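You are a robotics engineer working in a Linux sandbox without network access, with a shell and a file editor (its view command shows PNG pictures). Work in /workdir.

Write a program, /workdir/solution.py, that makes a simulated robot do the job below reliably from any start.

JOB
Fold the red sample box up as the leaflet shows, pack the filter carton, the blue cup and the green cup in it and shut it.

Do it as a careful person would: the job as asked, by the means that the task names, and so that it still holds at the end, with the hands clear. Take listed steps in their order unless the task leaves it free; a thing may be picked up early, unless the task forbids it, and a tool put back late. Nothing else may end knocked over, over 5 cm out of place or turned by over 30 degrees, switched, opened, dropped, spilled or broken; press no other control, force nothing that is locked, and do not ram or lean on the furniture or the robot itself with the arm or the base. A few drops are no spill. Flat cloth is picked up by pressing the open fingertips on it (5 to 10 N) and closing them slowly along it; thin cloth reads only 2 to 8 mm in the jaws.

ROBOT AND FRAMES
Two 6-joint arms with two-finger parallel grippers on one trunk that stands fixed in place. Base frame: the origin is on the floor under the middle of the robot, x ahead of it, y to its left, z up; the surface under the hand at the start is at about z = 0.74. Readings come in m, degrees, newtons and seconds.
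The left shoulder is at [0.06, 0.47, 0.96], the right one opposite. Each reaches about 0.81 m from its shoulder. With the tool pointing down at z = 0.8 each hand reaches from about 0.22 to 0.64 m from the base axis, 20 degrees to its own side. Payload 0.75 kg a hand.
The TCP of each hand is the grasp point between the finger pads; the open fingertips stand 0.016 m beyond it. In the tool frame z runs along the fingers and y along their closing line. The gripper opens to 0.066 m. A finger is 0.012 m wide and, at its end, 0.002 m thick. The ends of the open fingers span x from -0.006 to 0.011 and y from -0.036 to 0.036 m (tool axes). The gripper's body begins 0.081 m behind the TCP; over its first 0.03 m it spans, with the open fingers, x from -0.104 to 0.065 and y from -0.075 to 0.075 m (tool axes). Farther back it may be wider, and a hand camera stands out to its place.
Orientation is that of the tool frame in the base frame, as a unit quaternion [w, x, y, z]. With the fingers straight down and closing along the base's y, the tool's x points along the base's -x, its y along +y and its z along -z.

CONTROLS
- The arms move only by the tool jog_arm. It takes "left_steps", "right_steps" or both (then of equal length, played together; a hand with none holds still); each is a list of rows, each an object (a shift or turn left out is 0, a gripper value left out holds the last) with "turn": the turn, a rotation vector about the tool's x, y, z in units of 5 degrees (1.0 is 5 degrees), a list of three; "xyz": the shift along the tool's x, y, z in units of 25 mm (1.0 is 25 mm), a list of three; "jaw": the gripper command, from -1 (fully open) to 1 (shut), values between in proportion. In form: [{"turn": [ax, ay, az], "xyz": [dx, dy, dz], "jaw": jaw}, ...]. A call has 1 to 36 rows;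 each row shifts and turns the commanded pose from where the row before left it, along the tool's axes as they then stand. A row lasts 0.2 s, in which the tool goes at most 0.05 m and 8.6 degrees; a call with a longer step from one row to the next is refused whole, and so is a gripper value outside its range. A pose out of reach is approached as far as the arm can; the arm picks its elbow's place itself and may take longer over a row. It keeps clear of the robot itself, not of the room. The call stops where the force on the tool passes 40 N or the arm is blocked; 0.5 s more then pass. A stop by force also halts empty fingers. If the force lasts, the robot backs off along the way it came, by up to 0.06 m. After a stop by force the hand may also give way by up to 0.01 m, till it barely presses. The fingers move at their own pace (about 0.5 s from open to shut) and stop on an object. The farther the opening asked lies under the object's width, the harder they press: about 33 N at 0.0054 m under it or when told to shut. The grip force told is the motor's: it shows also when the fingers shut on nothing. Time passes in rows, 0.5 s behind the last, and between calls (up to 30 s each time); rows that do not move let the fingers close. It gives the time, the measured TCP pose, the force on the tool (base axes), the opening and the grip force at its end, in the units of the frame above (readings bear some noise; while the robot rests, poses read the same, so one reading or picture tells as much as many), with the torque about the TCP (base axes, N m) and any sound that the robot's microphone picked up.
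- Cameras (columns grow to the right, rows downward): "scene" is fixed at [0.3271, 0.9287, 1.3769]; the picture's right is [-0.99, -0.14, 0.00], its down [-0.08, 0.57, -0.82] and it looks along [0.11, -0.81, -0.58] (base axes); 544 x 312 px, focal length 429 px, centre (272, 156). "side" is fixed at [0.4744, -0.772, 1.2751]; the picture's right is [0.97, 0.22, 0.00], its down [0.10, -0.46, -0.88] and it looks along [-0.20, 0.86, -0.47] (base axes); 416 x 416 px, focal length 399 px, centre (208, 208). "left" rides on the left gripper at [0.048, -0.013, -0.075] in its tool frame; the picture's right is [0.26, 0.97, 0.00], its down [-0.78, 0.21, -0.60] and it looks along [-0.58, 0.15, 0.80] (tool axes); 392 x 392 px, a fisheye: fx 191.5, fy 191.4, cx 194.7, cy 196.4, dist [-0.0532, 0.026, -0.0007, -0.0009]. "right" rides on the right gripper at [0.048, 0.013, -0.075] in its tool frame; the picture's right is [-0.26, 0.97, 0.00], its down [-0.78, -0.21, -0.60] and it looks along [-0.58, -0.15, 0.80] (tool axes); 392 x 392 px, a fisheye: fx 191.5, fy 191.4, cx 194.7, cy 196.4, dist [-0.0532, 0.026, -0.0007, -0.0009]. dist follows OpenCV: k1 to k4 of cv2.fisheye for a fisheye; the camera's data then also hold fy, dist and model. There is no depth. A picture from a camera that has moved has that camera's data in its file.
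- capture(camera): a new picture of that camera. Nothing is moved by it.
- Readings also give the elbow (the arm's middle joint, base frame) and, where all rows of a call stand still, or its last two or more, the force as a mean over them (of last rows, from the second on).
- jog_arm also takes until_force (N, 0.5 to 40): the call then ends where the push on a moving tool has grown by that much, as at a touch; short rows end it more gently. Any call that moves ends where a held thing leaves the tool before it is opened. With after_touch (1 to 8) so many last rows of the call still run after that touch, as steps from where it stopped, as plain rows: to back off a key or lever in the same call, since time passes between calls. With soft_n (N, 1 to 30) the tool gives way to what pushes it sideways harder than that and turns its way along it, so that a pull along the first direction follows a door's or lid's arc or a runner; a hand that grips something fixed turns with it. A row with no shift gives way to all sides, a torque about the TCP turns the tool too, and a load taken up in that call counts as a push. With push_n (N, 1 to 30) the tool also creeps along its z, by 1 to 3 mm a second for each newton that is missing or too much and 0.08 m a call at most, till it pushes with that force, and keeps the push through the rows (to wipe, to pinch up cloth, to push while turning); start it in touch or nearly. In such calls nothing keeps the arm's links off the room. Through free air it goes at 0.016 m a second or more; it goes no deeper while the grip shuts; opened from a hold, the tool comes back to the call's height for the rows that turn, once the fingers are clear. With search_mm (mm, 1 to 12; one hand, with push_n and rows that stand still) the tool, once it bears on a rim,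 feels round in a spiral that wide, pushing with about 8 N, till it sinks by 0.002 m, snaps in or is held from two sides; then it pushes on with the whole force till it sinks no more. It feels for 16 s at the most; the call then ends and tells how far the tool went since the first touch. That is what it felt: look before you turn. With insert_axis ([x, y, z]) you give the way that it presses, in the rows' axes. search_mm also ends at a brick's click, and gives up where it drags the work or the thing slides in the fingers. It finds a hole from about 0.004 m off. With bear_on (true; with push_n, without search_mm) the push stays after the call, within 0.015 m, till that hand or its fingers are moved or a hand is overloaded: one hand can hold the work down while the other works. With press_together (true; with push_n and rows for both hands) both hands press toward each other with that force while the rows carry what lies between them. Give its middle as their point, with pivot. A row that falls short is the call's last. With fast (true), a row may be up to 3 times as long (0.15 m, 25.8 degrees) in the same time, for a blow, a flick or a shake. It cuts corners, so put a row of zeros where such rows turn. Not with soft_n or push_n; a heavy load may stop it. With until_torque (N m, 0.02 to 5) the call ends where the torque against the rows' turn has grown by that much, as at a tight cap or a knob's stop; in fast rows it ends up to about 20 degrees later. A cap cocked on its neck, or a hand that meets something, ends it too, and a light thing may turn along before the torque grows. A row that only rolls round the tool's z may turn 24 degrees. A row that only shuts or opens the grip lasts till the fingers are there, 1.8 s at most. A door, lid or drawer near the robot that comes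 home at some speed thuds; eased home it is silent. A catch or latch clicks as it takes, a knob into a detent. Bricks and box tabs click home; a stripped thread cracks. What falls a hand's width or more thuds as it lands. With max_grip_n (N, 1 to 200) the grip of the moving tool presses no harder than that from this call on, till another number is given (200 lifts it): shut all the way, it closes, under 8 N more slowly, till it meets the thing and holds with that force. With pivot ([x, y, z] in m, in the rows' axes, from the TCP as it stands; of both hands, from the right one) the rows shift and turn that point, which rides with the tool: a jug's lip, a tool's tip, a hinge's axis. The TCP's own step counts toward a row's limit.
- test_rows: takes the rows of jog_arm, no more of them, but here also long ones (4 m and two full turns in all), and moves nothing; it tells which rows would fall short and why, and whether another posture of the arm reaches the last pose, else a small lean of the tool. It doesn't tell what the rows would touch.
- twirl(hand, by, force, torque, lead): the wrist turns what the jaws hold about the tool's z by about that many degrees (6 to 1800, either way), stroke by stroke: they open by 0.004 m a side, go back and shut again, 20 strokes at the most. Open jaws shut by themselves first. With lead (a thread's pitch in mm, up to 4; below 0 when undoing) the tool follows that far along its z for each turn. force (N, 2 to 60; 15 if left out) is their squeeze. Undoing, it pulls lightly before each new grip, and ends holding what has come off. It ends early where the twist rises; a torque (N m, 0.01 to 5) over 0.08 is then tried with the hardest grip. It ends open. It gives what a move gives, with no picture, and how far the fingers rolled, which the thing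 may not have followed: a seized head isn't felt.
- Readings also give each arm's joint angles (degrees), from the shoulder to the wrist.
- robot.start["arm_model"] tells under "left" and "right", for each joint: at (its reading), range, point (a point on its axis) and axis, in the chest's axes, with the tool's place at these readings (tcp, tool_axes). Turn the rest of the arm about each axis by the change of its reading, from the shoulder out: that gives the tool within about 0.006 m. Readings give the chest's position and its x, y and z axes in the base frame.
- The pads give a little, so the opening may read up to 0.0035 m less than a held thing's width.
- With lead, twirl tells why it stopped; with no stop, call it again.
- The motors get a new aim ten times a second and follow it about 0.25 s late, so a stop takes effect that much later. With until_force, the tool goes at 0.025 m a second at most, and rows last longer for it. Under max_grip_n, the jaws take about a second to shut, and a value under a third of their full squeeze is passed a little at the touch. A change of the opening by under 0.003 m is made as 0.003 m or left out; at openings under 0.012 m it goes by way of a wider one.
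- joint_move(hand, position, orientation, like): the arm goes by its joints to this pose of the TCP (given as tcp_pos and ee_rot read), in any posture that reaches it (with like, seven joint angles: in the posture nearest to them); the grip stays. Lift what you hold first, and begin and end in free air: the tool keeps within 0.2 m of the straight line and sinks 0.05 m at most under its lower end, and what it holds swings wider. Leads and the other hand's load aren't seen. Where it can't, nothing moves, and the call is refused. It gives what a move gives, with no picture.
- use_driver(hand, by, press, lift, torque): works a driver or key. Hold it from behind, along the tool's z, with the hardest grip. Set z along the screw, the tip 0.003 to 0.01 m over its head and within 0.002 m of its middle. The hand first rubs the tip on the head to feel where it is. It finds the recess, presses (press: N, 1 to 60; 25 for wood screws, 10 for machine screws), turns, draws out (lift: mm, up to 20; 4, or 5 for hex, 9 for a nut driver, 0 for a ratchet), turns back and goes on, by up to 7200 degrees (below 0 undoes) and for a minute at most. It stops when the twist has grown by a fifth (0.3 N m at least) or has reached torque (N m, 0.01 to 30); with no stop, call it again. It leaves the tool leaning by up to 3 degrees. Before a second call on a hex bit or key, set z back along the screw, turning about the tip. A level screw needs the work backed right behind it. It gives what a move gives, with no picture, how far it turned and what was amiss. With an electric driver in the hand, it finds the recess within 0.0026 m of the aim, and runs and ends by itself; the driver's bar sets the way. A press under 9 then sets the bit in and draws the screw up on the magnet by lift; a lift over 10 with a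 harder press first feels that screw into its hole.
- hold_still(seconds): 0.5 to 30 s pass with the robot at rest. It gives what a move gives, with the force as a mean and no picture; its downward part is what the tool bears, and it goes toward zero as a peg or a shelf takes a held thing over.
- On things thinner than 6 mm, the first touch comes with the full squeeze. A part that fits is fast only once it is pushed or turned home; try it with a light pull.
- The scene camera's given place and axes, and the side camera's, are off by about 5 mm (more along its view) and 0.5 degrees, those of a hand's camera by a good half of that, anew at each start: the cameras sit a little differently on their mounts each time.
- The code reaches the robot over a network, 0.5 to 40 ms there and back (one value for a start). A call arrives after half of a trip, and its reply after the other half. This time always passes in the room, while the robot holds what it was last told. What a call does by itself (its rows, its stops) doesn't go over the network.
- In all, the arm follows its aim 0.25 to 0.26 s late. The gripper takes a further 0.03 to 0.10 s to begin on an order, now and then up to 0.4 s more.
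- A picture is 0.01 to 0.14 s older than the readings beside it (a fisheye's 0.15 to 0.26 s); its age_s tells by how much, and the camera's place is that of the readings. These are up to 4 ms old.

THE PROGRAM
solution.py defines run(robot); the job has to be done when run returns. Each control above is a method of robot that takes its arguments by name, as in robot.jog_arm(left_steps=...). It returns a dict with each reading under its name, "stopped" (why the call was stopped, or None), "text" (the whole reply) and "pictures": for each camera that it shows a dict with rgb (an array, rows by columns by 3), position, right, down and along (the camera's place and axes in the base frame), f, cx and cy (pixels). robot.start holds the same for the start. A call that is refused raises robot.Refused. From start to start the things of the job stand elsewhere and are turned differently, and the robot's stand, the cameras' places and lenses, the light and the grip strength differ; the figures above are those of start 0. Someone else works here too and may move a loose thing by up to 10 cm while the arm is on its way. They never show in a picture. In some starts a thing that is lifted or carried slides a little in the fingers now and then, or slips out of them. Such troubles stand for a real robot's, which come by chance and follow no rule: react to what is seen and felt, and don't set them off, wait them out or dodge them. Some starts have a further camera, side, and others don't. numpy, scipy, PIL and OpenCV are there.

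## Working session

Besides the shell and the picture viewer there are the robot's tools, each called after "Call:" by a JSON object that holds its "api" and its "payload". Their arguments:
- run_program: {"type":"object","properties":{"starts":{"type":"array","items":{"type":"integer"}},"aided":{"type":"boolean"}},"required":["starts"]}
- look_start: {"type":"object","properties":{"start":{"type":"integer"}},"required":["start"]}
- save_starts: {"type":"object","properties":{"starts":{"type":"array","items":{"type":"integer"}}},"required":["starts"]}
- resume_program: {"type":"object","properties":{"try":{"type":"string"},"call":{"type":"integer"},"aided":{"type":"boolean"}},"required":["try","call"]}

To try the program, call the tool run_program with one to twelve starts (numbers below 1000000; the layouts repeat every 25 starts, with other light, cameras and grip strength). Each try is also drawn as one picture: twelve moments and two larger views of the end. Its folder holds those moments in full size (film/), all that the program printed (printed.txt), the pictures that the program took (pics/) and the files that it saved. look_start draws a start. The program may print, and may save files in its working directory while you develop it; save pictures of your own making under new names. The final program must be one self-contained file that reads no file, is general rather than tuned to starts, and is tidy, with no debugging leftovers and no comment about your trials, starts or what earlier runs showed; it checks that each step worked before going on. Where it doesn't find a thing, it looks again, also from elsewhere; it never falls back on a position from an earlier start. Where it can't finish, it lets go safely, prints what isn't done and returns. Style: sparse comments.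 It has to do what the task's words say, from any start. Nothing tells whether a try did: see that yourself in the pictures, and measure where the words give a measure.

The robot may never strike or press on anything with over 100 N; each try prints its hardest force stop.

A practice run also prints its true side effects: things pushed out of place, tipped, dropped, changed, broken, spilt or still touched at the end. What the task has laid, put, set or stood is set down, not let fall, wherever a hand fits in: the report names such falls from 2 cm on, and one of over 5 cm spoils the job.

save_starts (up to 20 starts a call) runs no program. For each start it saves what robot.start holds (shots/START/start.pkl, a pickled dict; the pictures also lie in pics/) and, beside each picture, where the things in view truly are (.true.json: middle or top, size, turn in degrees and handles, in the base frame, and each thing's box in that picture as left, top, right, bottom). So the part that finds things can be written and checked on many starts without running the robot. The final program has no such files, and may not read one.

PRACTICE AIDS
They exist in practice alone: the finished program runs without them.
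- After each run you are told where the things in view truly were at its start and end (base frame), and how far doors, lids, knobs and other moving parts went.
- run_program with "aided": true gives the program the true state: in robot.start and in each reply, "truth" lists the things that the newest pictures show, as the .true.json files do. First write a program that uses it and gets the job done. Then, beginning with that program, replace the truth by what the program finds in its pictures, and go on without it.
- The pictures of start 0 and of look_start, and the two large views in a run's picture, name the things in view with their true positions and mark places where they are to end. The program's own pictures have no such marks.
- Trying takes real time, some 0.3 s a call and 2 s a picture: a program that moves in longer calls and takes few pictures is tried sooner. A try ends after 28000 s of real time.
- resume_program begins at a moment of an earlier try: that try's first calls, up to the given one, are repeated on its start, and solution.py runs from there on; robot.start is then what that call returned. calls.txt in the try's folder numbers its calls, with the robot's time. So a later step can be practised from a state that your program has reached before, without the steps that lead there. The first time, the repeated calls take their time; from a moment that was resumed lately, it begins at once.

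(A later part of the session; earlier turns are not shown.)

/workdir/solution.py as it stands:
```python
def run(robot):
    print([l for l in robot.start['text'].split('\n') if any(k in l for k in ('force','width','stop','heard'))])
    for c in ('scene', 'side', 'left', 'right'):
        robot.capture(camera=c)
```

Call:
{"api": "resume_program", "payload": {"try": "098_start101", "call": 619}}

```text
start 101: the program ran to its end; ended at 988 s after 4 calls; force stops 0; side effects: sample box is still touched; sample box front is still touched; sample box roll is still touched; sample box inner is still touched; picture: runs/101_start101/film.png
truly, at the start (base frame, m): red sample box middle [0.368, -0.151, 0.741], turned -58.0 degrees; filter carton middle [0.369, 0.101, 0.755], turned -177.0 degrees; red sample box inside top [0.369, -0.15, 0.743], turned -58.0 degrees; blue cup middle [0.601, -0.297, 0.756], turned -9.0 degrees; green cup middle [0.466, -0.361, 0.754], turned -52.0 degrees; red sample box left side middle [0.307, -0.052, 0.741], turned to 0.0 degrees (shut 90.0, open 0.0); red sample box left back ear middle [0.382, -0.006, 0.741], turned to 0.0 degrees (shut 90.0, open 0.0); red sample box left front ear middle [0.23, -0.099, 0.741], turned to -0.0 degrees (shut 90.0, open 0.0); red sample box front wall middle [0.292, -0.198, 0.741], turned to -0.0 degrees (shut 90.0, open 0.0); red sample box back wall middle [0.443, -0.105, 0.741], turned to -0.0 degrees (shut 90.0, open 0.0); red sample box left lid wing middle [0.462, 0.03, 0.741], turned to 0.0 degrees (shut 90.0, open 0.0); red sample box wall top middle [0.268, -0.212, 0.741], turned to -0.0 degrees (shut 90.0, open 0.0); red sample box inner wall middle [0.245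, -0.227, 0.741], turned to -0.0 degrees (shut 90.0, open 0.0); red sample box right front ear middle [0.352, -0.297, 0.741], turned to -0.0 degrees (shut 90.0, open 0.0); red sample box lid middle [0.514, -0.061, 0.741], turned to -0.0 degrees (shut 90.0, open 0.0); red sample box right side middle [0.429, -0.25, 0.741], turned to 0.0 degrees (shut 90.0, open 0.0)
truly, at the end (base frame, m): red sample box middle [0.381, -0.098, 0.741], turned -120.0 degrees; filter carton middle [0.337, 0.301, 0.755], turned 180.0 degrees; red sample box inside top [0.382, -0.099, 0.743], turned -120.0 degrees; green cup middle [0.318, -0.489, 0.754], turned -61.0 degrees; red sample box left front ear middle [0.36, -0.011, 0.769], turned to 87.4 degrees (shut 90.0, open 0.0); red sample box inner wall middle [0.336, -0.071, 0.798], turned to 85.7 degrees (shut 90.0, open 0.0); red sample box front wall middle [0.32, -0.062, 0.765], turned to 75.4 degrees (shut 90.0, open 0.0); red sample box right side middle [0.333, -0.179, 0.766], turned to 84.6 degrees (shut 90.0, open 0.0); red sample box wall top middle [0.315, -0.059, 0.792], turned to 13.9 degrees (shut 90.0, open 0.0); red sample box right back ear middle [0.401, -0.187, 0.768], turned to 86.3 degrees (shut 90.0, open 0.0); red sample box left side middle [0.428, -0.017, 0.766], turned to 84.8 degrees (shut 90.0, open 0.0); red sample box back wall middle [0.458, -0.143, 0.741], turned to 0.1 degrees (shut 90.0, open 0.0); red sample box left back ear middle [0.469, -0.073, 0.768], turned to 84.6 degrees (shut 90.0, open 0.0); red sample box lid middle [0.529, -0.185, 0.742], turned to -0.1 degrees (shut 90.0, open 0.0); red sample box right lid wing middle [0.479, -0.277, 0.742], turned to 0.5 degrees (shut 90.0, open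 0.0); red sample box left lid wing middle [0.585, -0.096, 0.742], turned to 0.8 degrees (shut 90.0, open 0.0)
truly, parts that move: red sample box left side turns from 90 (shut) to 0 (open) degrees: 0 at the start, 0 to 90.6 on the way, 84.8 at the end; red sample box left back ear turns from 90 (shut) to 0 (open) degrees: 0 at the start, 0 to 84.8 on the way, 84.6 at the end; red sample box left front ear turns from 90 (shut) to 0 (open) degrees: -0 at the start, -0 to 87.4 on the way, 87.4 at the end; red sample box front wall turns from 90 (shut) to 0 (open) degrees: -0 at the start, -0 to 87.8 on the way, 75.4 at the end; red sample box back wall turns from 90 (shut) to 0 (open) degrees: -0 at the start, -0 to 0.2 on the way, 0.1 at the end; red sample box left lid wing turns from 90 (shut) to 0 (open) degrees: 0 at the start, 0 to 0.8 on the way, 0.8 at the end; red sample box wall top turns from 90 (shut) to 0 (open) degrees: -0 at the start, -0 to 77.6 on the way, 13.9 at the end; red sample box inner wall turns from 90 (shut) to 0 (open) degrees: -0 at the start, -0 to 85.7 on the way, 85.7 at the end
['left_force: [5.0, -8.5, 6.2]', 'left_mean force: [5.09, -9.17, 6.28]', 'left_gripper_width: 0.0449', 'left_gripper_force: 26.6', 'right_force: [-3.0, -4.1, 16.6]', 'right_mean force: [-3.06, -3.16, 16.68]', 'right_gripper_width: 0.0', 'right_gripper_force: 26.1', 'stops so far: 1, the hardest at 40 N']
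```

```bash
cd /workdir && cp old/final_097.py solution.py; cat src/z_dev.py; cat go; cat S; cat final.py; ls -d runs/09[0-3]*; cat src/c_arm.py | sed -n '/^class Arm/,$p'
```

```text
# ================================================================ development harness
import pickle, base64, zlib, time, io, traceback
LOG = open('log.txt', 'w'); REC = []; TRUTH = {}; JOB = []; FAULTS = {}
def log(*a):
    f = lambda x: np.round(x, 1).tolist() if isinstance(x, (np.ndarray, float, np.floating)) else x
    print(*[f(x) for x in a], file=LOG, flush=True)
SHORT = {'front wall': 'front', 'wall top': 'top', 'inner wall': 'inner', 'back wall': 'back', 'lid': 'lid', 'lid flap': 'flap'}
for _n, _s in SIGN.items():
    SHORT.update({_n + ' side': ('side', _s), _n + ' front ear': ('front ear', _s), _n + ' back ear': ('back ear', _s), _n + ' lid wing': ('wing', _s)})
def wrap(a): return (a + 180) % 360 - 180
def abbr(k): return k if isinstance(k, str) else ''.join(w[0] for w in k[0].split()) + 'LR'[k[1] < 0]
class Proxy:
    def __init__(s, r, n=0, names=None): s.r, s.n, s.start, s.Refused = r, n, r.start, r.Refused; s.note(r.start); s.start_names = names or list(r.start['pictures'])
    def note(s, rep):
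        s.t = rep.get('time_s', getattr(s, 't', 0))
        for t in rep.get('truth') or []: TRUTH[t['name']] = dict(t, n=s.n)
    def __getattr__(s, k):
        def f(**a):
            if k == 'joint_move': log('align', a['hand'], [f.name for f in traceback.extract_stack()][-5:-2], *([JOB[0].__dict__[a['hand']].q - JOB[0].__dict__[a['hand']].aim] if JOB else []))
            s.n += 1; rep = getattr(s.r, k)(**a); s.note(rep); s.last = rep
            if rep.get('stopped'): log('STOP', rep['stopped'][:150])
            if rep.get('heard'): log('HEARD', rep['heard'])
            if 'out of reach' in rep.get('text', ''): log('SHORT', s.n, [f.name for f in traceback.extract_stack()][-5:-2], re.findall(r'(\w+) hand out of reach.*\((row.*)', rep['text']), len(a.get('left_steps') or a.get('right_steps') or []))
            return rep
        return f
def true_angles(): return {SHORT[n[15:]]: t['now'] for n, t in TRUTH.items() if n[15:] in SHORT and 'now' in t}
def true_pose():
    b = TRUTH['red sample box']; return vec(b['centre'][0] * 1000, b['centre'][1] * 1000, wrap(b['yaw'] + 90))
def freeze(o):
    class P(pickle.Pickler):
        def persistent_id(s, x):
            if isinstance(x, Proxy): return 'robot'
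            if isinstance(x, type) and globals().get(x.__name__) is x and x.__module__ == Proxy.__module__: return 'class ' + x.__name__
    f = io.BytesIO(); P(f).dump(o); return base64.b64encode(zlib.compress(f.getvalue())).decode()
def thaw(txt, robot):
    class U(pickle.Unpickler):
        def persistent_load(s, k): return robot if k == 'robot' else globals()[k[6:]]
    return U(io.BytesIO(zlib.decompress(base64.b64decode(txt)))).load()
class Dev(Job):
    gauge = np.zeros(3); tag = ''; in_hand = None
    holder = property(lambda s: s.__dict__.get('_h', s.left), lambda s, v: s.__dict__.__setitem__('_h', v))
    def say(s, tag, *arms):
        a = true_angles(); o = []
        for arm in arms:
            at = arm.at; p, R = arm.pose(arm.aim); o += [arm.name[0], 'aim', s.box.local(p + R @ at), 'err', (arm.where(at) - p - R @ at) @ s.box.R, 'F', (arm.force @ s.box.R).round(), 'w', round(arm.width, 1)]
        d = true_pose() + s.gauge - s.box.pose if TRUTH else np.zeros(3); b = TRUTH.get('red sample box', {})
        ch = {k: v for k, v in a.items() if abs(v - s.__dict__.setdefault('said', {}).get(k, 0)) > 0.6}; s.said.update(ch)
        log(f'[{s.robot.t:.0f}]', tag, *o, ' '.join(f'{abbr(k)}={v:.0f}' for k, v in ch.items()), *(['box', d.round()] if abs(d).max() > 1.5 else []), *(['tilt', b.get('tilt'), b['centre'][2]] if b.get('tilt') else []))
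        for key in FAULTS:
            if key in (tag, f'{s.step}{tag}'):
                FAULTS[key] -= 1
                if FAULTS[key] == 0: raise Failed('INJECTED ' + key)
    record = True; step = 0
    def errors(s):
        if not TRUTH: return []
        e = s.box.pose - true_pose() - s.gauge; e[:2] = e[:2] @ s.box.R[:2, :2]; a = true_angles(); o = ['err', e]
        o += [f'{abbr(k)}={v:.0f}({a[k]:.0f})' for k, v in s.box.angles.items() if k in a and (abs(v - a[k]) > 6 or k in s.unsure)]
        for n, i in s.items.items():
            d = None if i.pose is None else i.pose[:2] - vec(*TRUTH[n]['centre'][:2]) * 1000 - s.gauge[:2] if n in TRUTH else np.zeros(2)
            if d is None or abs(d).max() > 7: o += [n[:5], d, i.error]
        return o
    def look(s, *a, **k):
        s.unsure = a; s.tag = [f.name for f in traceback.extract_stack() if f.name not in ('look', 'check')][-1]
        try: d = super().look(*a, **k)
        except Failed: log(f'[{s.robot.t:.0f}] LOST', s.tag, *s.errors()); raise
        log(f'[{s.robot.t:.0f}] look', s.tag, f'd={d:.0f}', *(s.errors() or [s.box.pose, *[f'{abbr(k)}={s.box.angles[k]:.0f}' for k in a]])); return d
    def work(s, first=0, last=99, marks=True):
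        items = s.items; s.items = {n: Item(n) for n in SIZES}
        for n, i in s.items.items(): i.pose = items[n].pose if n in items and items[n].pose is not None else np.zeros(3)
        steps = list(s.steps()); s.items = items
        for i, (what, *step) in enumerate(steps):
            if first <= i <= last:
                if marks: s.mark(str(i))
                s.step = i; log('STEP', i, what); s.ensure(*step); s.say('done')
        s.mark(str(last + 1))
    def picture(s, name):
        camera = super().picture(name)
        if s.record: REC.append(dict(q=[a.q for a in s.arms], cam=name, tag=s.tag, camera=dict(camera.__dict__), truth=dict(TRUTH), angles=true_angles(), pose=true_pose() + s.gauge if TRUTH else None, belief=(s.box.pose.copy(), dict(s.box.angles)), gaps=[a.width for a in s.arms], unsure=s.__dict__.get('unsure'), offsets=[a.offsets for a in s.arms], gauge=s.gauge, time=s.robot.t, items={n: i.pose for n, i in s.items.items()}))
        return camera
    def snap(s, tag): s.tag = tag; s.pictures()
    def survey(s):
        s.tag = 'survey'; s.unsure = ()
        if DROP_SIDE(s.robot.start): s.fixed.pop('side', None); s.lens.pop('side', None); log('NO SIDE')
        super().survey()
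        if TRUTH: s.gauge = s.box.pose - true_pose(); log('gauge', s.gauge, *s.errors())
    def mark(s, name):
        log('MARK', name, s.robot.n)
        for c in s.lens.values(): c.rgb = np.zeros_like(c.rgb)
        open(f'state_{name}.txt', 'w').write(repr((s.robot.n, freeze((s.__dict__, TRUTH)), s.robot.start_names)))
def DROP_SIDE(start): return int(start['pictures']['scene']['rgb'].sum()) % 2
def run(robot):
    t0 = time.time(); job = None
    global STATE, STAGE
    if STATE:
        STATE, STAGE = STATE[min(STATE, key=lambda t: abs(t - robot.start['time_s']))]
        robot = Proxy(robot, STATE[0], STATE[2]); job = Test.__new__(Test); d, T = thaw(STATE[1], robot); job.__dict__.update(d); T.update(TRUTH); TRUTH.update(T)
    else: job = Test(Proxy(robot))
    JOB.append(job)
    try: job.test(STAGE)
    except Exception: log(*[l.strip()[:160] for l in traceback.format_exc().split('\n') if 'File' in l and 'line' in l or 'Error' in l or 'Failed' in l or 'Refused' in l][1:]); job.snap('error')
    finally:
        pickle.dump(REC, open('rec.pkl', 'wb')); log('END', job.robot.n, job.robot.t, 'real', round(time.time() - t0))
#!/bin/bash
# [X='python'] ./go last [run:mark ...]
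cd /workdir; l=$1; shift; python3 mk.py x8.py "$@"; echo "LAST=$l" >> solution.py; echo "$X" >> solution.py
#!/bin/bash
# ./S run_dir step [regex] : the log of one step
awk -v s=$2 '/^STEP /{f=($2==s)} f' runs/$1/log.txt | grep -v '^align' | grep -E "${3:-.}" | sed -E 's/ aim \[[^]]*\]//g; s/\.0([],])/\1/g; s/np.float64//g; s/, /,/g' | cut -c1-${W:-170}
"""builds the final solution.py without the development hooks"""
import glob,re,py_compile,sys
src=''.join(open(f).read() for f in sorted(glob.glob('/workdir/src/[a-y]_*.py')))
src=''.join(l for l in src.splitlines(True) if not re.match(r"\s*(if .*: )?(self\.say|log)\(",l))
assert 'say(' not in src and not re.search(r'(?<![.\w])log\(',src) and 'truth' not in src
out=sys.argv[1] if len(sys.argv)>1 else '/workdir/solution.py'
open(out,'w').write(src); py_compile.compile(out,doraise=True); print(len(src.splitlines()),'lines')
runs/090_start33
runs/090_start38
runs/090_start5
runs/090_start7
runs/091_start12
runs/091_start25
runs/091_start28
runs/091_start39
runs/091_start40
runs/091_start41
runs/091_start42
runs/091_start6
runs/092_start15
runs/092_start28
runs/092_start38
runs/092_start40
runs/093_start52
runs/093_start54
runs/093_start58
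runs/093_start59
runs/093_start61
runs/093_start65
runs/093_start68
runs/093_start69
class Arm:
    def __init__(self, name, reply):
        self.name, self.side = name, SIGN[name]
        self.offsets = np.zeros(18)  # of the joints, the shoulder's place and turn, the camera's place and turn
        self.gap, self.middle, self.holding, self.carrying = OPEN, SAG.copy(), None, False
        self.read(reply)
        p, R = forward(self.side, self.q)
        camera = Camera(reply['pictures'][name])
        self.mount = vec(48.1, -12.8 * self.side, -74.9), R.T @ camera.R
        self.restart()

    def read(self, reply):
        turn = Rotation.from_quat(np.roll(reply[self.name + '_ee_rot'], -1)).as_matrix()
        self.q = inverse(self.side, np.array(reply[self.name + '_tcp_pos']) * 1000, turn)
        self.readings, self.force = reply[self.name + '_joint angles'], np.array(reply[self.name + '_force'])
        self.width = reply[self.name + '_gripper_width'] * 1000

    def restart(self):
        self.sent, self.aim = self.q, self.q
        self.heading, self.run, self.push, self.at = np.zeros(6), np.zeros(6), np.zeros(3), np.zeros(3)

    def pose(self, q=None, offsets=None):
        """Where the TCP truly is at these joint readings."""
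        o = self.offsets if offsets is None else offsets
        p, R = forward(self.side, (self.q if q is None else q) + o[:6])
        lean, pivot = rot(o[9:12]), shoulder(self.side)
        return lean @ (p - pivot) + pivot + o[6:9], lean @ R

    def joints(self, p, R):
        o = self.offsets
        lean, pivot = rot(o[9:12]), shoulder(self.side)
        return inverse(self.side, (p - pivot - o[6:9]) @ lean + pivot, lean.T @ R) - o[:6]

    def camera_pose(self, q=None, offsets=None):
        o = self.offsets if offsets is None else offsets
        p, R = self.pose(q, o)
        return p + R @ (self.mount[0] + o[12:15]), R @ rot(o[15:]) @ self.mount[1]

    def where(self, at):
        p, R = self.pose()
        return p + R @ at

    def body(self, q):
        p, R = self.pose(q)
        return p + hull(self.gap) @ R.T

    def row(self, q, gap, push=np.zeros(3), at=np.zeros(3)):
        """The next row toward joint readings q, led by what friction, sag and the push will take off it."""
        step, self.aim, self.gap, self.push, self.at = q - self.aim, q, gap, push, at
        self.heading = np.clip(self.heading + step / 0.08, -1, 1)
        self.run = np.where(self.run * step >= 0, self.run + step, step)
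        torque = np.degrees(jacobian(self.side, q, at)[:3].T @ push) / 1000
        p0, R0 = forward(self.side, self.sent)
        self.sent = q + DEAD_BAND * self.heading - self.middle + GIVE * torque
        p, R = forward(self.side, self.sent)
        return {'xyz': (R0.T @ (p - p0) / 25).tolist(), 'turn': (rotvec(R0.T @ R) / 5).tolist(),
                'jaw': float(1 - 2 * self.gap / OPEN)}

    def learn(self):
        """After a move through free air: where the joints come to rest beside their aim."""
        rest = np.clip(self.q - self.sent + DEAD_BAND * self.heading, SAG - 1, SAG + 1)
        self.middle += 0.3 * (rest - self.middle) * (abs(self.run) > 0.5)

    def correct(self):
        """Leads the joints on that rest beside their aim, and lets friction hold the others."""
        miss = self.q - self.aim
        off = abs(miss) > CLOSE_ENOUGH
        self.middle = np.clip(self.middle + miss * off * 0.35, SAG - 1, SAG + 1)
        self.heading = -np.sign(miss) * off

    def fit_fingers(self, cameras):
        """The camera's shift on its mount, from where the open fingers stand in its pictures."""
        light = np.percentile([c.rgb.max(2) for c in cameras], 75, axis=0).astype(np.float32)
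        dark = -np.log(cv2.GaussianBlur(light, (0, 0), 0.7) + 10)
        camera = copy.copy(cameras[0])
        camera.p, camera.R = self.mount
        points, ways, out = [], [], []
        for flip in (vec(1, 1, 1), vec(1, -1, 1)):
            for (a, b), side in FINGER_EDGES:
                points += list(np.linspace(a, b, 8) * flip)
                ways += [unit(np.subtract(b, a)) * flip] * 8
                out += [side * flip] * 8
        points, ways, out = np.array(points), np.array(ways), np.array(out)
        shifts = np.stack(np.meshgrid(*[np.arange(-9, 9.1, 1.5)] * 3), -1).reshape(-1, 1, 3)
        pixels, n = camera.project(points - shifts), normals(camera, points, ways, out)[1]
        contrast = np.clip(sample(dark, pixels - 2 * n) - sample(dark, pixels + 2 * n), 0, 0.5)
        move = np.r_[shifts[contrast.sum(1).argmax(), 0], 0, 0, 0]
        for reach in (4, 3, 2):
            pixels, n = normals(camera, points, ways, out, move)
            edge, drop = find_drops(dark, pixels, n, reach)
            move, firmness = robust_step(lambda m: ((camera.project(points, m) - edge) * n).sum(1)[drop > 0.15],
                                         move, reach / 4, vec(3, 3, 3, 0.3, 0.3, 0.3))
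        return move, firmness


def apart(a, b):
    """The room between two grippers, each given as TCP, axes and opening."""
    room = np.inf
    for (p, R, gap), (other, turn, opening) in ((a, b), (b, a)):
        points = (other + hull(opening) @ turn.T - p) @ R
        jaws = [((-w, -gap / 2 - d, low), (w, gap / 2 + d, high))
                for w, d, low, high in ((28, 28, -70, -20), (17, 17, -20, 16))]
        room = min(room, *(block_distance(points, *np.array(block)).min() for block in [*BLOCKS, *jaws]))
    return room - 6


def slack(q):
    """How many degrees the joints are inside their comfortable range."""
    return min(q[2] - 32, 150 - q[2], 130 - abs(q[3]), q[4] - 14, 118 - q[4], 168 - abs(q[5]), 64 - q[1])


def weights(firmness, slack):
    """Turns an error into standard deviations, given how firmly it was measured and the model's own slack."""
    return np.linalg.cholesky(np.linalg.inv(np.linalg.inv(firmness + 1e-6 * np.eye(6)) + np.diag(slack ** 2))).T


OFFSET_SIZES = 2 * vec(0.7, 0.5, 0.5, 3, 3, 3, 3, 3, 2, 0.25, 0.25, 0.01, 3, 3, 3, 0.3, 0.3, 0.3)


def fit_arms(arms, views, fingers, pose):
    """Fits the arms' offsets and the blank's pose to views: (arm, readings, camera in the box frame, weights)."""
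    def residual(x):
        offsets, box = dict(zip(arms, x[:36].reshape(2, 18))), Box(*pose + x[36:])
        out = [W @ (offsets[arm][12:] - move) for arm, (move, W) in fingers.items()]
        for arm, q, (p, R), W in views:
            cp, cR = arm.camera_pose(q, offsets[arm])
            out.append(W @ np.r_[cp - box.world(p), rotvec(cR @ (box.R @ R).T)])
        return np.concatenate(out)
    x = np.r_[arms[0].offsets, arms[1].offsets, 0, 0, 0]
    for scale in (20, 6, 2):
        x, _ = robust_step(residual, x, scale, np.r_[OFFSET_SIZES, OFFSET_SIZES, 50, 50, 50], 2)
    arms[0].offsets, arms[1].offsets = x[:36].reshape(2, 18)
    return pose + x[36:], np.linalg.norm(residual(x)[12:].reshape(-1, 6), axis=1)
```

```bash
cd /workdir && cat x8.py mk.py; for d in runs/091_* runs/093_*; do echo $d; ./S ${d#runs/} 10 'pinched'; done; ./S 093_start52 10
```

```text
class Test(Dev):
    def test(s, stage):
        if stage is None: s.survey()
        s.work(int(stage or 0), LAST)
"""mk.py test.py [run:mark ...]"""
import sys,glob,re,py_compile
src=''.join(open(f).read() for f in sorted(glob.glob('/workdir/src/[a-z]_*.py'))); S={}
for a in sys.argv[2:]:
    run,mark=a.split(':'); d=sorted(glob.glob(f'/workdir/runs/{run}')+glob.glob(f'/workdir/runs/{run}_*'))[0]; st=eval(open(f'{d}/state_{mark}.txt').read())
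    t=[l for l in open(d+'/calls.txt') if re.match(rf'\s*{st[0]}\b',l)]; print(d.split('/')[-1],st[0],t[0][:60].strip() if t else None)
    S[float(re.search(r'(\d+\.\d+) ?s',t[0])[1])]=(st,mark)
open('/workdir/solution.py','w').write(src+f'STATE={S or None!r}; STAGE=None\n'+open(sys.argv[1]).read()); py_compile.compile('/workdir/solution.py',doraise=True)
runs/091_start12
[793] pinched l err [-3.3,-0.6,0.8] F [11,-4,-1] w 8.0 r err [1.5,-1.7,-0.6] F [-2,-1,14] w 0.0 sL=88 front=90 top=70 inner=110 sR=88 box [2,-1,-0]
runs/091_start25
[863] pinched l err [1.2,-1.1,4] F [-4,3,-0] w 21.6 r err [1,1.7,-0.4] F [-0,1,17] w 0.0 top=94 inner=66 box [2,2,-1]
runs/091_start28
[896] pinched l err [0.8,-0,1.6] F [6,-1,0] w 22.2 r err [-1.2,1.5,-0.7] F [-6,-6,18] w 0.0 top=92 inner=69
runs/091_start39
[776] pinched l err [-3.9,-1.6,0.8] F [13,-5,1] w 8.3 r err [2.4,-0.3,-1.1] F [-2,-3,18] w 0.0 sR=88 front=90 top=70 inner=110 sL=88
runs/091_start40
[1044] pinched l err [0.1,-1.3,1.2] F [5,-2,-0] w 21.3 r err [0.3,4,0.6] F [-4,-6,16] w 0.0 top=90 inner=72
runs/091_start41
[830] pinched l err [1,-1.5,0.8] F [-2,3,-0] w 22.5 r err [-0.3,1.2,-1.1] F [-3,-2,16] w 0.0 lid=-0 top=92 inner=69
runs/091_start42
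[836] pinched l err [-2.8,-0.3,2.2] F [9,-3,2] w 8.2 r err [1.9,0.3,-0.4] F [-3,-8,18] w 0.0 sR=88 front=90 top=70 sL=88 inner=110 box [4,2,-1]
runs/091_start6
[793] pinched l err [-1.8,0.7,-0.1] F [12,-5,1] w 14.8 r err [1,0.2,-0.8] F [-3,-6,17] w 0.0 sL=88 feL=90 front=90 top=71 sR=88 feR=90 inner=100
runs/093_start52
[835] pinched l err [-1,0,1.3] F [14,-6,-0] w 16.7 r err [0.3,0.7,-0.3] F [-3,-2,16] w 0.0 sL=89 front=90 top=75 inner=93 sR=89 box [1,2,1]
runs/093_start54
[845] pinched l err [-3.5,-1.4,1.1] F [4,-0,0] w 8.5 r err [2.6,0.1,-0.4] F [-3,-5,15] w 0.0 sL=88 sR=88 front=90 top=70 inner=110
runs/093_start58
[835] pinched l err [1.7,0.3,3] F [12,-5,-0] w 21.3 r err [0.4,0.3,-0.4] F [0,2,18] w 0.0 top=93 inner=68
runs/093_start59
[801] pinched l err [-1.7,-1.2,3.5] F [13,-7,3] w 15.0 r err [0.7,0.9,-0.2] F [-1,-1,19] w 0.0 sL=88 feL=90 front=90 top=73 inner=97 sR=88
runs/093_start61
[903] pinched l err [0.2,0.8,1.6] F [13,-6,0] w 20.3 r err [-0.5,1.2,0.1] F [-3,-6,19] w 0.0 sL=89 front=89 top=85 inner=78 sR=89
runs/093_start65
[884] pinched l err [0.8,-0.3,0.4] F [16,-9,0] w 21.7 r err [0.7,2.2,-0.6] F [-2,-3,19] w 0.0 top=91 inner=71
runs/093_start68
[824] pinched l err [1.7,0.8,2] F [18,-9,-0] w 21.5 r err [-1.3,-0.6,-0.3] F [0,0,20] w 0.0 top=92 inner=70
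runs/093_start69
[865] pinched l err [1.2,1.1,1.5] F [16,-6,-1] w 21.0 r err [-0.2,2.1,0.1] F [-3,-6,17] w 0.0 top=89 inner=74
STEP 10 lock the front wall
[754] look clamp d=1 err [-1.3,-0.3,-0.3] sR=88(85)
[761] clamped r err [-0.6,0.4,-0.2] F [-0,1,-1] w 2.0 sR=88
[767] look slide d=1 err [-1.3,-0.8,-0.3]
[773] look raise_front d=1 err [-1.2,-0.8,-0.5]
[783] under l err [3.8,-0.4,0.5] F [-7,2,4] w 66.1 front=1 sR=85 back=1 lid=1 tilt 3 0.7
[786] look press d=3 err [0,-1,-0.2]
[793] look raise_front d=2 err [-0.2,-0.8,0.3] front=0(9)
[802] raised l err [2.2,4.9,-1.8] F [-17,10,-0] w 66.1 r err [0.2,-0.9,-0.3] F [-1,-6,24] w 0.0 feL=90 front=90 top=5 inner=4 feR=90 back=0 lid=-0
[809] look raise_front d=1 err [-0.1,-0.9,0.4] front=48(48)
[815] roll l err [0.3,-0.7,0.8] F [2,-2,5] w 50.0 r err [0.1,-0.3,-0.2] F [-3,-11,16] w 0.0 feL=87 front=48 top=1 inner=1 feR=87
[818] roll l err [1.4,-0.4,1.1] F [2,-3,-8] w 52.7 r err [0.2,0.1,-0.3] F [2,-2,21] w 0.0 front=71 top=2 inner=2 box [1,2,-0]
[820] roll l err [1,3.1,-2.3] F [-14,8,1] w 58.3 r err [0.2,0.5,-0.3] F [-0,-11,26] w 0.0 feL=91 sL=84 front=91 top=9 inner=8 feR=90 box [1,2,-0]
[822] roll l err [0.8,3.2,-2.4] F [-4,2,6] w 58.5 r err [0.2,0.5,-0.3] F [0,-9,25] w 0.0 feL=98 top=21 inner=13 feR=99 sR=85 box [1,2,-0]
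[823] roll l err [3.5,3.5,-1.2] F [1,-2,7] w 59.0 r err [0.2,0.7,-0.3] F [-1,-9,24] w 0.0 top=38 box [1,2,-0]
[824] roll l err [4,3.3,0.9] F [-7,6,7] w 59.2 r err [0.2,0.7,-0.3] F [-1,-5,22] w 0.0 feL=96 top=57 feR=96 box [1,2,-0]
[826] roll l err [2.8,3.5,-0.2] F [3,-2,8] w 59.2 r err [0.2,0.6,-0.3] F [1,-2,23] w 0.0 feL=92 sL=87 front=86 top=81 feR=92 sR=87 box [1,2,-0]
[827] roll l err [1.5,3.3,-1.6] F [-9,7,7] w 59.0 r err [0.2,0.7,-0.3] F [-1,-5,23] w 0.0 feL=90 sL=90 top=94 feR=90 sR=90 box [1,2,-0]
[828] roll l err [1.2,1.3,-0.4] F [-9,7,7] w 53.6 r err [0.2,0.7,-0.3] F [0,-0,22] w 0.0 top=92 inner=23 box [1,2,-0]
[829] roll l err [-1.5,0.5,-1.9] F [-13,8,6] w 48.4 r err [0.2,0.7,-0.3] F [-2,-3,22] w 0.0 front=88 top=97 inner=29 box [1,2,-0]
[830] roll l err [-0.3,-0.1,0.2] F [-17,9,5] w 43.0 r err [0.2,0.8,-0.3] F [-3,-4,20] w 0.0 inner=42 box [2,2,-0]
[831] roll l err [2.3,0.1,3] F [18,-9,-1] w 38.3 r err [0.2,0.8,-0.3] F [-2,-3,19] w 0.0 inner=44 box [2,2,-0]
[832] roll l err [1.7,0.2,1.6] F [19,-8,-2] w 33.1 r err [0.2,0.8,-0.3] F [-2,-3,18] w 0.0 front=89 inner=54 box [2,2,-0]
[833] roll l err [1.4,0.3,1.4] F [21,-11,-1] w 28.6 r err [0.2,0.8,-0.2] F [-3,-3,17] w 0.0 inner=60 box [2,2,-0]
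[835] pinched l err [-1,0,1.3] F [14,-6,-0] w 16.7 r err [0.3,0.7,-0.3] F [-3,-2,16] w 0.0 sL=89 front=90 top=75 inner=93 sR=89 box [1,2,1]
[836] rock l err [-2,-0.4,1.3] F [16,-9,0] w 9.2 r err [1.7,0.3,-0.2] F [-2,-2,18] w 0.0 top=71 inner=109 box [3,1,-0]
HEARD click,click
[837] rock l err [1.3,-0.5,1.9] F [-18,11,4] w 8.3 r err [1.7,0.3,-0.1] F [-2,-2,17] w 0.0 top=80 inner=100 box [3,1,-0]
[839] rock l err [0.8,-0.6,0.7] F [23,-13,1] w 9.4 r err [1.4,1.2,-0.1] F [-2,-1,17] w 0.0 front=90 box [2,2,1]
[840] rock l err [-1.8,-0.7,1.2] F [-18,10,4] w 8.3 r err [0.8,1.5,-0.2] F [-2,-1,16] w 0.0 front=90 box [1,3,1]
choice right [(-59.5,-70,54),(-60.35938173064174),14,90] 20.7
[850] pressed l err [-0.2,-0.5,1] F [-11,5,3] w 8.3 r err [0.3,0.6,-0.9] F [-0,1,27] w 0.0  box [3,2,1]
[852] eased l err [-1.1,1,-1.4] F [-12,7,3] w 14.2 r err [0.4,0.5,-1.6] F [-0,-1,23] w 0.0 sL=89 top=88 inner=91 sR=89 box [3,2,1]
[871] look fold_front d=3 err [0.5,-0,-0.1] front=89(89)
[871] done front=89 top=90 inner=90
MARK 11 562
```

```bash
cd /workdir && for d in runs/08[5-9]_* runs/09[0-3]_*; do [ -f $d/log.txt ] && grep -B2 -A3 '^STOP.*limit' $d/log.txt | sed -E 's/ aim \[[^]]*\]//g; s/\.0([],])/\1/g; s/np.float64//g; s/, /,/g' | cut -c1-150 | sed "s|^|${d#runs/} |"; done | head -70; cat D; awk 'NR>=275 && NR<=410' runs/098_start124/calls.txt | awk '{printf "%s@%.1f:%s ", $1,$2,substr($4,1,3)}'
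```

```text
086_start1 [691] roll l err [2.5,2.8,3] F [-18,12,14] w 58.4 r err [-0.8,0.6,-0.8] F [-0,-9,16] w 0.0 feR=109 top=52 feL=106 sL=78
086_start1 [692] roll l err [4.8,2.7,15.1] F [-11,5,25] w 58.8 r err [0.7,0.2,-0.7] F [2,1,18] w 0.0 feR=108 top=54 inner=10
086_start1 STOP stopped in row 2 (left hand): the force on the tool passed its limit at 40 N (the readings are from after the stop); the commanded pose is now th
086_start1 TROUBLE stopped in row 2 (left hand): the force on the tool passed its limit at 40 N (the readings are from after the stop); the commanded pose is now
086_start1 [697] backed l err [0.5,0.4,6.7] F [13,-9,-5] w 65.6 feR=87 front=52 top=27 inner=1 feL=87 box [6,-3,-3]
086_start1 align left ['let_go','park','travel'] [0.7,-1.7,0.2,-1.2,0,2.2]
087_start1 [919] roll l err [1.7,1.8,2.4] F [-11,7,11] w 61.2 r err [0.8,-0.2,-1] F [-0,-8,19] w 0.0 feL=98 feR=98 top=54
087_start1 [921] roll l err [4.3,1.8,14.1] F [-16,8,24] w 61.1 r err [2.2,-0.7,-1.2] F [3,1,19] w 0.0 feL=100 feR=100 top=57 inner=9 box [-0,-2,-0]
087_start1 STOP stopped in row 2 (left hand): the force on the tool passed its limit at 40 N (the readings are from after the stop); the commanded pose is now th
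087_start1 TROUBLE stopped in row 2 (left hand): the force on the tool passed its limit at 40 N (the readings are from after the stop); the commanded pose is now
087_start1 [925] backed l err [-1.4,-3.4,7.1] F [11,-9,-5] w 66.0 sL=83 feL=87 feR=87 front=52 top=29 inner=1 box [5,-4,-2]
087_start1 align left ['let_go','park','travel'] [1.2,-0.9,-0.6,-1.7,-0.1,2.5]
087_start34 choice right [(130,-75,3.0),-75,45,0] 4.5
087_start34 [440] look press d=1 err [-1.2,-0.9,0.7] feR=0(-8) beR=0(-8)
087_start34 STOP stopped in row 4 (right hand): the force on the tool passed its limit at 40 N (the readings are from after the stop); the commanded pose is now t
087_start34 TROUBLE stopped in row 4 (right hand): the force on the tool passed its limit at 40 N (the readings are from after the stop); the commanded pose is no
087_start34 [452] backed l err [0.1,-0.2,11.1] F [1,-1,-7] w 66.0 sR=77 box [-1,5,-2]
087_start34 align left ['work','ensure','let_go'] [0.6,-0.2,-1.3,-0.4,0.4,0.4]
087_start34 --
087_start34 choice right [(130,-75,3.0),-75,45,0] 4.4
087_start34 [548] look press d=2 err [-1.5,-0.8,-0.2] feR=0(-8) beR=0(-8)
087_start34 STOP stopped in row 4 (right hand): the force on the tool passed its limit at 40 N (the readings are from after the stop); the commanded pose is now t
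087_start34 TROUBLE stopped in row 4 (right hand): the force on the tool passed its limit at 40 N (the readings are from after the stop); the commanded pose is no
087_start34 [560] backed l err [-0.8,-0.4,11.3] F [1,-2,-7] w 66.0 sR=77 box [-1,5,-1]
087_start34 align left ['work','ensure','let_go'] [-0.1,-0.8,-1.3,0.4,0.4,-0.3]
087_start34 --
087_start34 [955] roll l err [3.5,4.2,1.9] F [-14,9,11] w 61.1 r err [1.3,3.3,-0.1] F [-1,-7,16] w 0.0 feR=96 top=56 inner=12
087_start34 [957] roll l err [6.2,4.1,13.4] F [-10,6,22] w 61.3 r err [2.7,2.9,-0.4] F [-0,-7,18] w 0.0 feL=97 feR=98 top=58 inner=9 box [2,-1,-0]
087_start34 STOP stopped in row 2 (left hand): the force on the tool passed its limit at 40 N (the readings are from after the stop); the commanded pose is now th
087_start34 TROUBLE stopped in row 2 (left hand): the force on the tool passed its limit at 40 N (the readings are from after the stop); the commanded pose is now
087_start34 [961] backed l err [1.9,-1.8,10.2] F [13,-10,-6] w 66.0 feL=87 feR=86 front=53 top=30 inner=1 box [6,-3,-2]
087_start34 align left ['work','ensure','let_go'] [0.4,-1.6,-0.4,-0.6,0.5,0.9]
087_start38 [924] roll l err [3.4,2.1,13.7] F [-15,9,23] w 61.7 r err [1.5,2.4,-0.1] F [2,2,17] w 0.0 feL=103 top=57 inner=9 feR=102 box [2,0,-1]
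087_start38 [925] roll l err [5.5,1.4,21.6] F [-24,15,27] w 61.0 r err [3.7,1.5,-0.2] F [2,2,17] w 0.0 feL=105 inner=8 feR=103 box [4,-2,-1]
087_start38 STOP stopped in row 2 (left hand): the force on the tool passed its limit at 40 N (the readings are from after the stop); the commanded pose is now th
087_start38 TROUBLE stopped in row 2 (left hand): the force on the tool passed its limit at 40 N (the readings are from after the stop); the commanded pose is now
087_start38 [929] backed l err [0.5,-2,8.4] F [13,-9,-5] w 65.9 feL=87 front=52 top=29 inner=1 feR=87 box [9,-5,-3]
087_start38 align left ['work','ensure','let_go'] [0.4,-2,0.5,-1.1,-0.5,1.6]
087_start4 [1158] roll l err [4.6,3.1,13.6] F [-10,4,23] w 58.8 r err [1,3.4,-0.5] F [0,1,18] w 0.0 top=57 inner=10 box [2,1,0]
087_start4 [1159] roll l err [7.2,2.4,21.1] F [-23,15,26] w 58.4 r err [3.6,2.5,-0.7] F [1,-3,17] w 0.0 feL=100 front=91 feR=100 top=58 inner=8 box [4,-1,-1]
087_start4 STOP stopped in row 2 (left hand): the force on the tool passed its limit at 40 N (the readings are from after the stop); the commanded pose is now th
087_start4 TROUBLE stopped in row 2 (left hand): the force on the tool passed its limit at 40 N (the readings are from after the stop); the commanded pose is now
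087_start4 [1163] backed l err [1.7,-1.1,8.9] F [11,-8,-7] w 65.6 feL=87 front=52 feR=86 top=30 inner=1 box [7,-3,-2]
087_start4 align left ['let_go','park','travel'] [1.1,-0.8,-1,-1.1,0.8,1.9]
087_start43 [334] look prise d=3 err [1.5,-1.9,-0.7] sL=77(83)
087_start43 [339] pressed r err [-1.5,-1.9,0.3] F [-3,-2,29] w 55.4  box [-1,2,1]
087_start43 STOP stopped in row 1 (right hand): the force on the tool passed its limit at 40 N (the readings are from after the stop); the commanded pose is now t
087_start43 TROUBLE stopped in row 1 (right hand): the force on the tool passed its limit at 40 N (the readings are from after the stop); the commanded pose is no
087_start43 [343] backed l err [-0.5,-0.4,7.5] F [2,-1,-7] w 65.6 
087_start43 align left ['work','ensure','let_go'] [-0.1,-0.7,-0.4,0.2,-0.2,-0.6]
087_start43 --
087_start43 [835] roll l err [2.2,2.9,2.5] F [-13,8,13] w 61.2 r err [0.1,-0.1,0.3] F [-1,-6,19] w 0.0 feL=98 top=54 inner=12 feR=98
087_start43 [836] roll l err [4.4,2.8,14.1] F [-11,5,23] w 61.2 r err [1.4,-0.3,0.1] F [2,-3,23] w 0.0 feL=97 front=91 top=56 inner=10 feR=97
087_start43 STOP stopped in row 2 (left hand): the force on the tool passed its limit at 40 N (the readings are from after the stop); the commanded pose is now th
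087_start43 TROUBLE stopped in row 2 (left hand): the force on the tool passed its limit at 40 N (the readings are from after the stop); the commanded pose is now
087_start43 [840] backed l err [1.2,-0.4,8.3] F [13,-10,-6] w 66.0 feL=88 front=52 top=28 inner=1 feR=86 box [5,-2,-2]
087_start43 align left ['work','ensure','let_go'] [0.8,-1.5,-0.2,-1.1,0.5,2]
087_start7 [322] look prise d=1 err [0.1,-0.5,1]
087_start7 [327] pressed r err [-2.4,-1.9,0.5] F [-0,-1,22] w 55.8 
087_start7 STOP stopped in row 1 (right hand): the force on the tool passed its limit at 40 N (the readings are from after the stop); the commanded pose is now t
087_start7 TROUBLE stopped in row 1 (right hand): the force on the tool passed its limit at 40 N (the readings are from after the stop); the commanded pose is no
087_start7 [331] backed l err [0.5,-0.1,6.9] F [4,-0,-2] w 65.9 
087_start7 align left ['work','ensure','let_go'] [0.4,-0.9,-0.3,0.1,0.3,0.1]
088_start38 choice right [(90,-110,3.0),-100,15,0] 25
088_start38 [173] look drag_blank d=1 err [-0.4,-0.2,0]
088_start38 STOP stopped in row 3 (left hand): the force on the tool passed its limit at 40 N (the readings are from after the stop); the commanded pose is now th
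088_start38 TROUBLE stopped in row 3 (left hand): the force on the tool passed its limit at 40 N (the readings are from after the stop); the commanded pose is now
088_start38 [181] backed r err [4.6,3.5,3.5] F [-1,-1,-8] w 24.1  box [3,-7,-1]
088_start38 align right ['work','ensure','let_go'] [0.5,-0.5,-0.3,0.5,-0.8,0.1]
088_start38 --
#!/usr/bin/env python3
"""drift of the left hand when it lets go of the front wall before packing; extra joint moves (retries)"""
import glob,os,json,sys
import numpy as np
mount=np.array([48,-13,-75.]); cr=np.array([[0.26,0.97,0.0],[-0.78,0.21,-0.60],[-0.58,0.15,0.80]]).T
u,_,v=np.linalg.svd(cr); cr=u@v
def tcp(f):
    j=json.load(open(f)); Rc=np.array([j[k] for k in('right','down','along')]).T; R=Rc@cr.T
    return np.array(j['position'])*1000-R@mount+R@np.array([4.5,0,16.2])
for d in sorted(glob.glob(f'/workdir/runs/{sys.argv[1]}_start*')):
    fs=sorted(glob.glob(d+'/pics/*_left.json'),key=lambda f:int(os.path.basename(f).split('_')[0])); P=[tcp(f) for f in fs]; o='?'
    for i in range(len(P)-1,1,-1):
        a,b=P[i-1],P[i]; e=b-a
        if abs(a[0]-285)<25 and abs(a[1]-55)<25 and a[2]<770 and np.hypot(*e[:2])<25 and e[2]>25:
            o='across %.1f up %.0f'%(e[0]*.956-e[1]*.292,e[2]); break
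    print(d[14:],o,[l.split()[0]+'@'+l.split()[1] for l in open(d+'/calls.txt') if 'joint_move' in l][2:])
275@411.1:cap 276@411.1:cap 277@411.1:cap 278@411.2:cap 279@418.1:jog 280@422.1:jog 281@423.1:hol 282@423.1:cap 283@423.2:cap 284@423.2:cap 285@423.3:cap 286@426.6:jog 287@427.6:jog 288@428.5:jog 289@429.7:jog 290@435.6:jog 291@436.6:jog 292@437.7:jog 293@438.5:jog 294@439.2:jog 295@440.0:jog 296@440.9:jog 297@441.7:jog 298@442.7:jog 299@443.8:jog 300@446.0:jog 301@447.1:jog 302@447.9:joi 303@449.1:jog 304@451.0:jog 305@455.6:jog 306@456.4:joi 307@457.4:hol 308@457.5:cap 309@457.5:cap 310@457.6:cap 311@457.6:cap 312@471.3:jog 313@471.4:cap 314@475.6:jog 315@475.6:cap 316@479.4:jog 317@482.2:jog 318@482.3:cap 319@486.8:jog 320@486.8:cap 321@489.8:jog 322@490.8:hol 323@490.9:cap 324@490.9:cap 325@490.9:cap 326@491.0:cap 327@512.0:jog 328@515.4:jog 329@516.4:hol 330@516.5:cap 331@516.5:cap 332@516.6:cap 333@516.6:cap 334@520.0:jog 335@520.9:jog 336@521.9:jog 337@522.8:jog 338@523.8:jog 339@524.9:jog 340@530.9:jog 341@531.8:jog 342@533.0:jog 343@533.7:jog 344@534.6:jog 345@535.3:jog 346@536.1:jog 347@536.8:jog 348@538.0:jog 349@539.2:jog 350@541.4:jog 351@542.5:jog 352@543.3:joi 353@544.4:jog 354@546.4:jog 355@551.0:jog 356@551.7:joi 357@552.8:hol 358@552.8:cap 359@552.9:cap 360@552.9:cap 361@553.0:cap 362@566.9:jog 363@566.9:cap 364@571.1:jog 365@571.2:cap 366@575.0:jog 367@578.0:jog 368@578.0:cap 369@582.7:jog 370@582.7:cap 371@585.7:jog 372@586.7:hol 373@586.8:cap 374@586.8:cap 375@586.9:cap 376@586.9:cap 377@608.3:jog 378@611.7:jog 379@612.7:hol 380@612.7:cap 381@612.8:cap 382@612.8:cap 383@612.9:cap 384@616.1:jog 385@617.3:jog 386@623.2:jog 387@624.2:jog 388@625.3:jog 389@626.1:jog 390@626.8:jog 391@627.6:jog 392@628.3:jog 393@629.1:jog 394@630.6:jog 395@631.6:jog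 396@638.1:hol 397@639.1:jog 398@639.8:jog 399@641.0:jog 400@643.1:jog 401@644.3:jog 402@645.0:joi 403@646.2:jog 404@648.3:jog 405@652.9:jog 406@653.7:joi 407@654.8:hol 408@654.8:cap 409@654.8:cap 410@654.9:cap 
```

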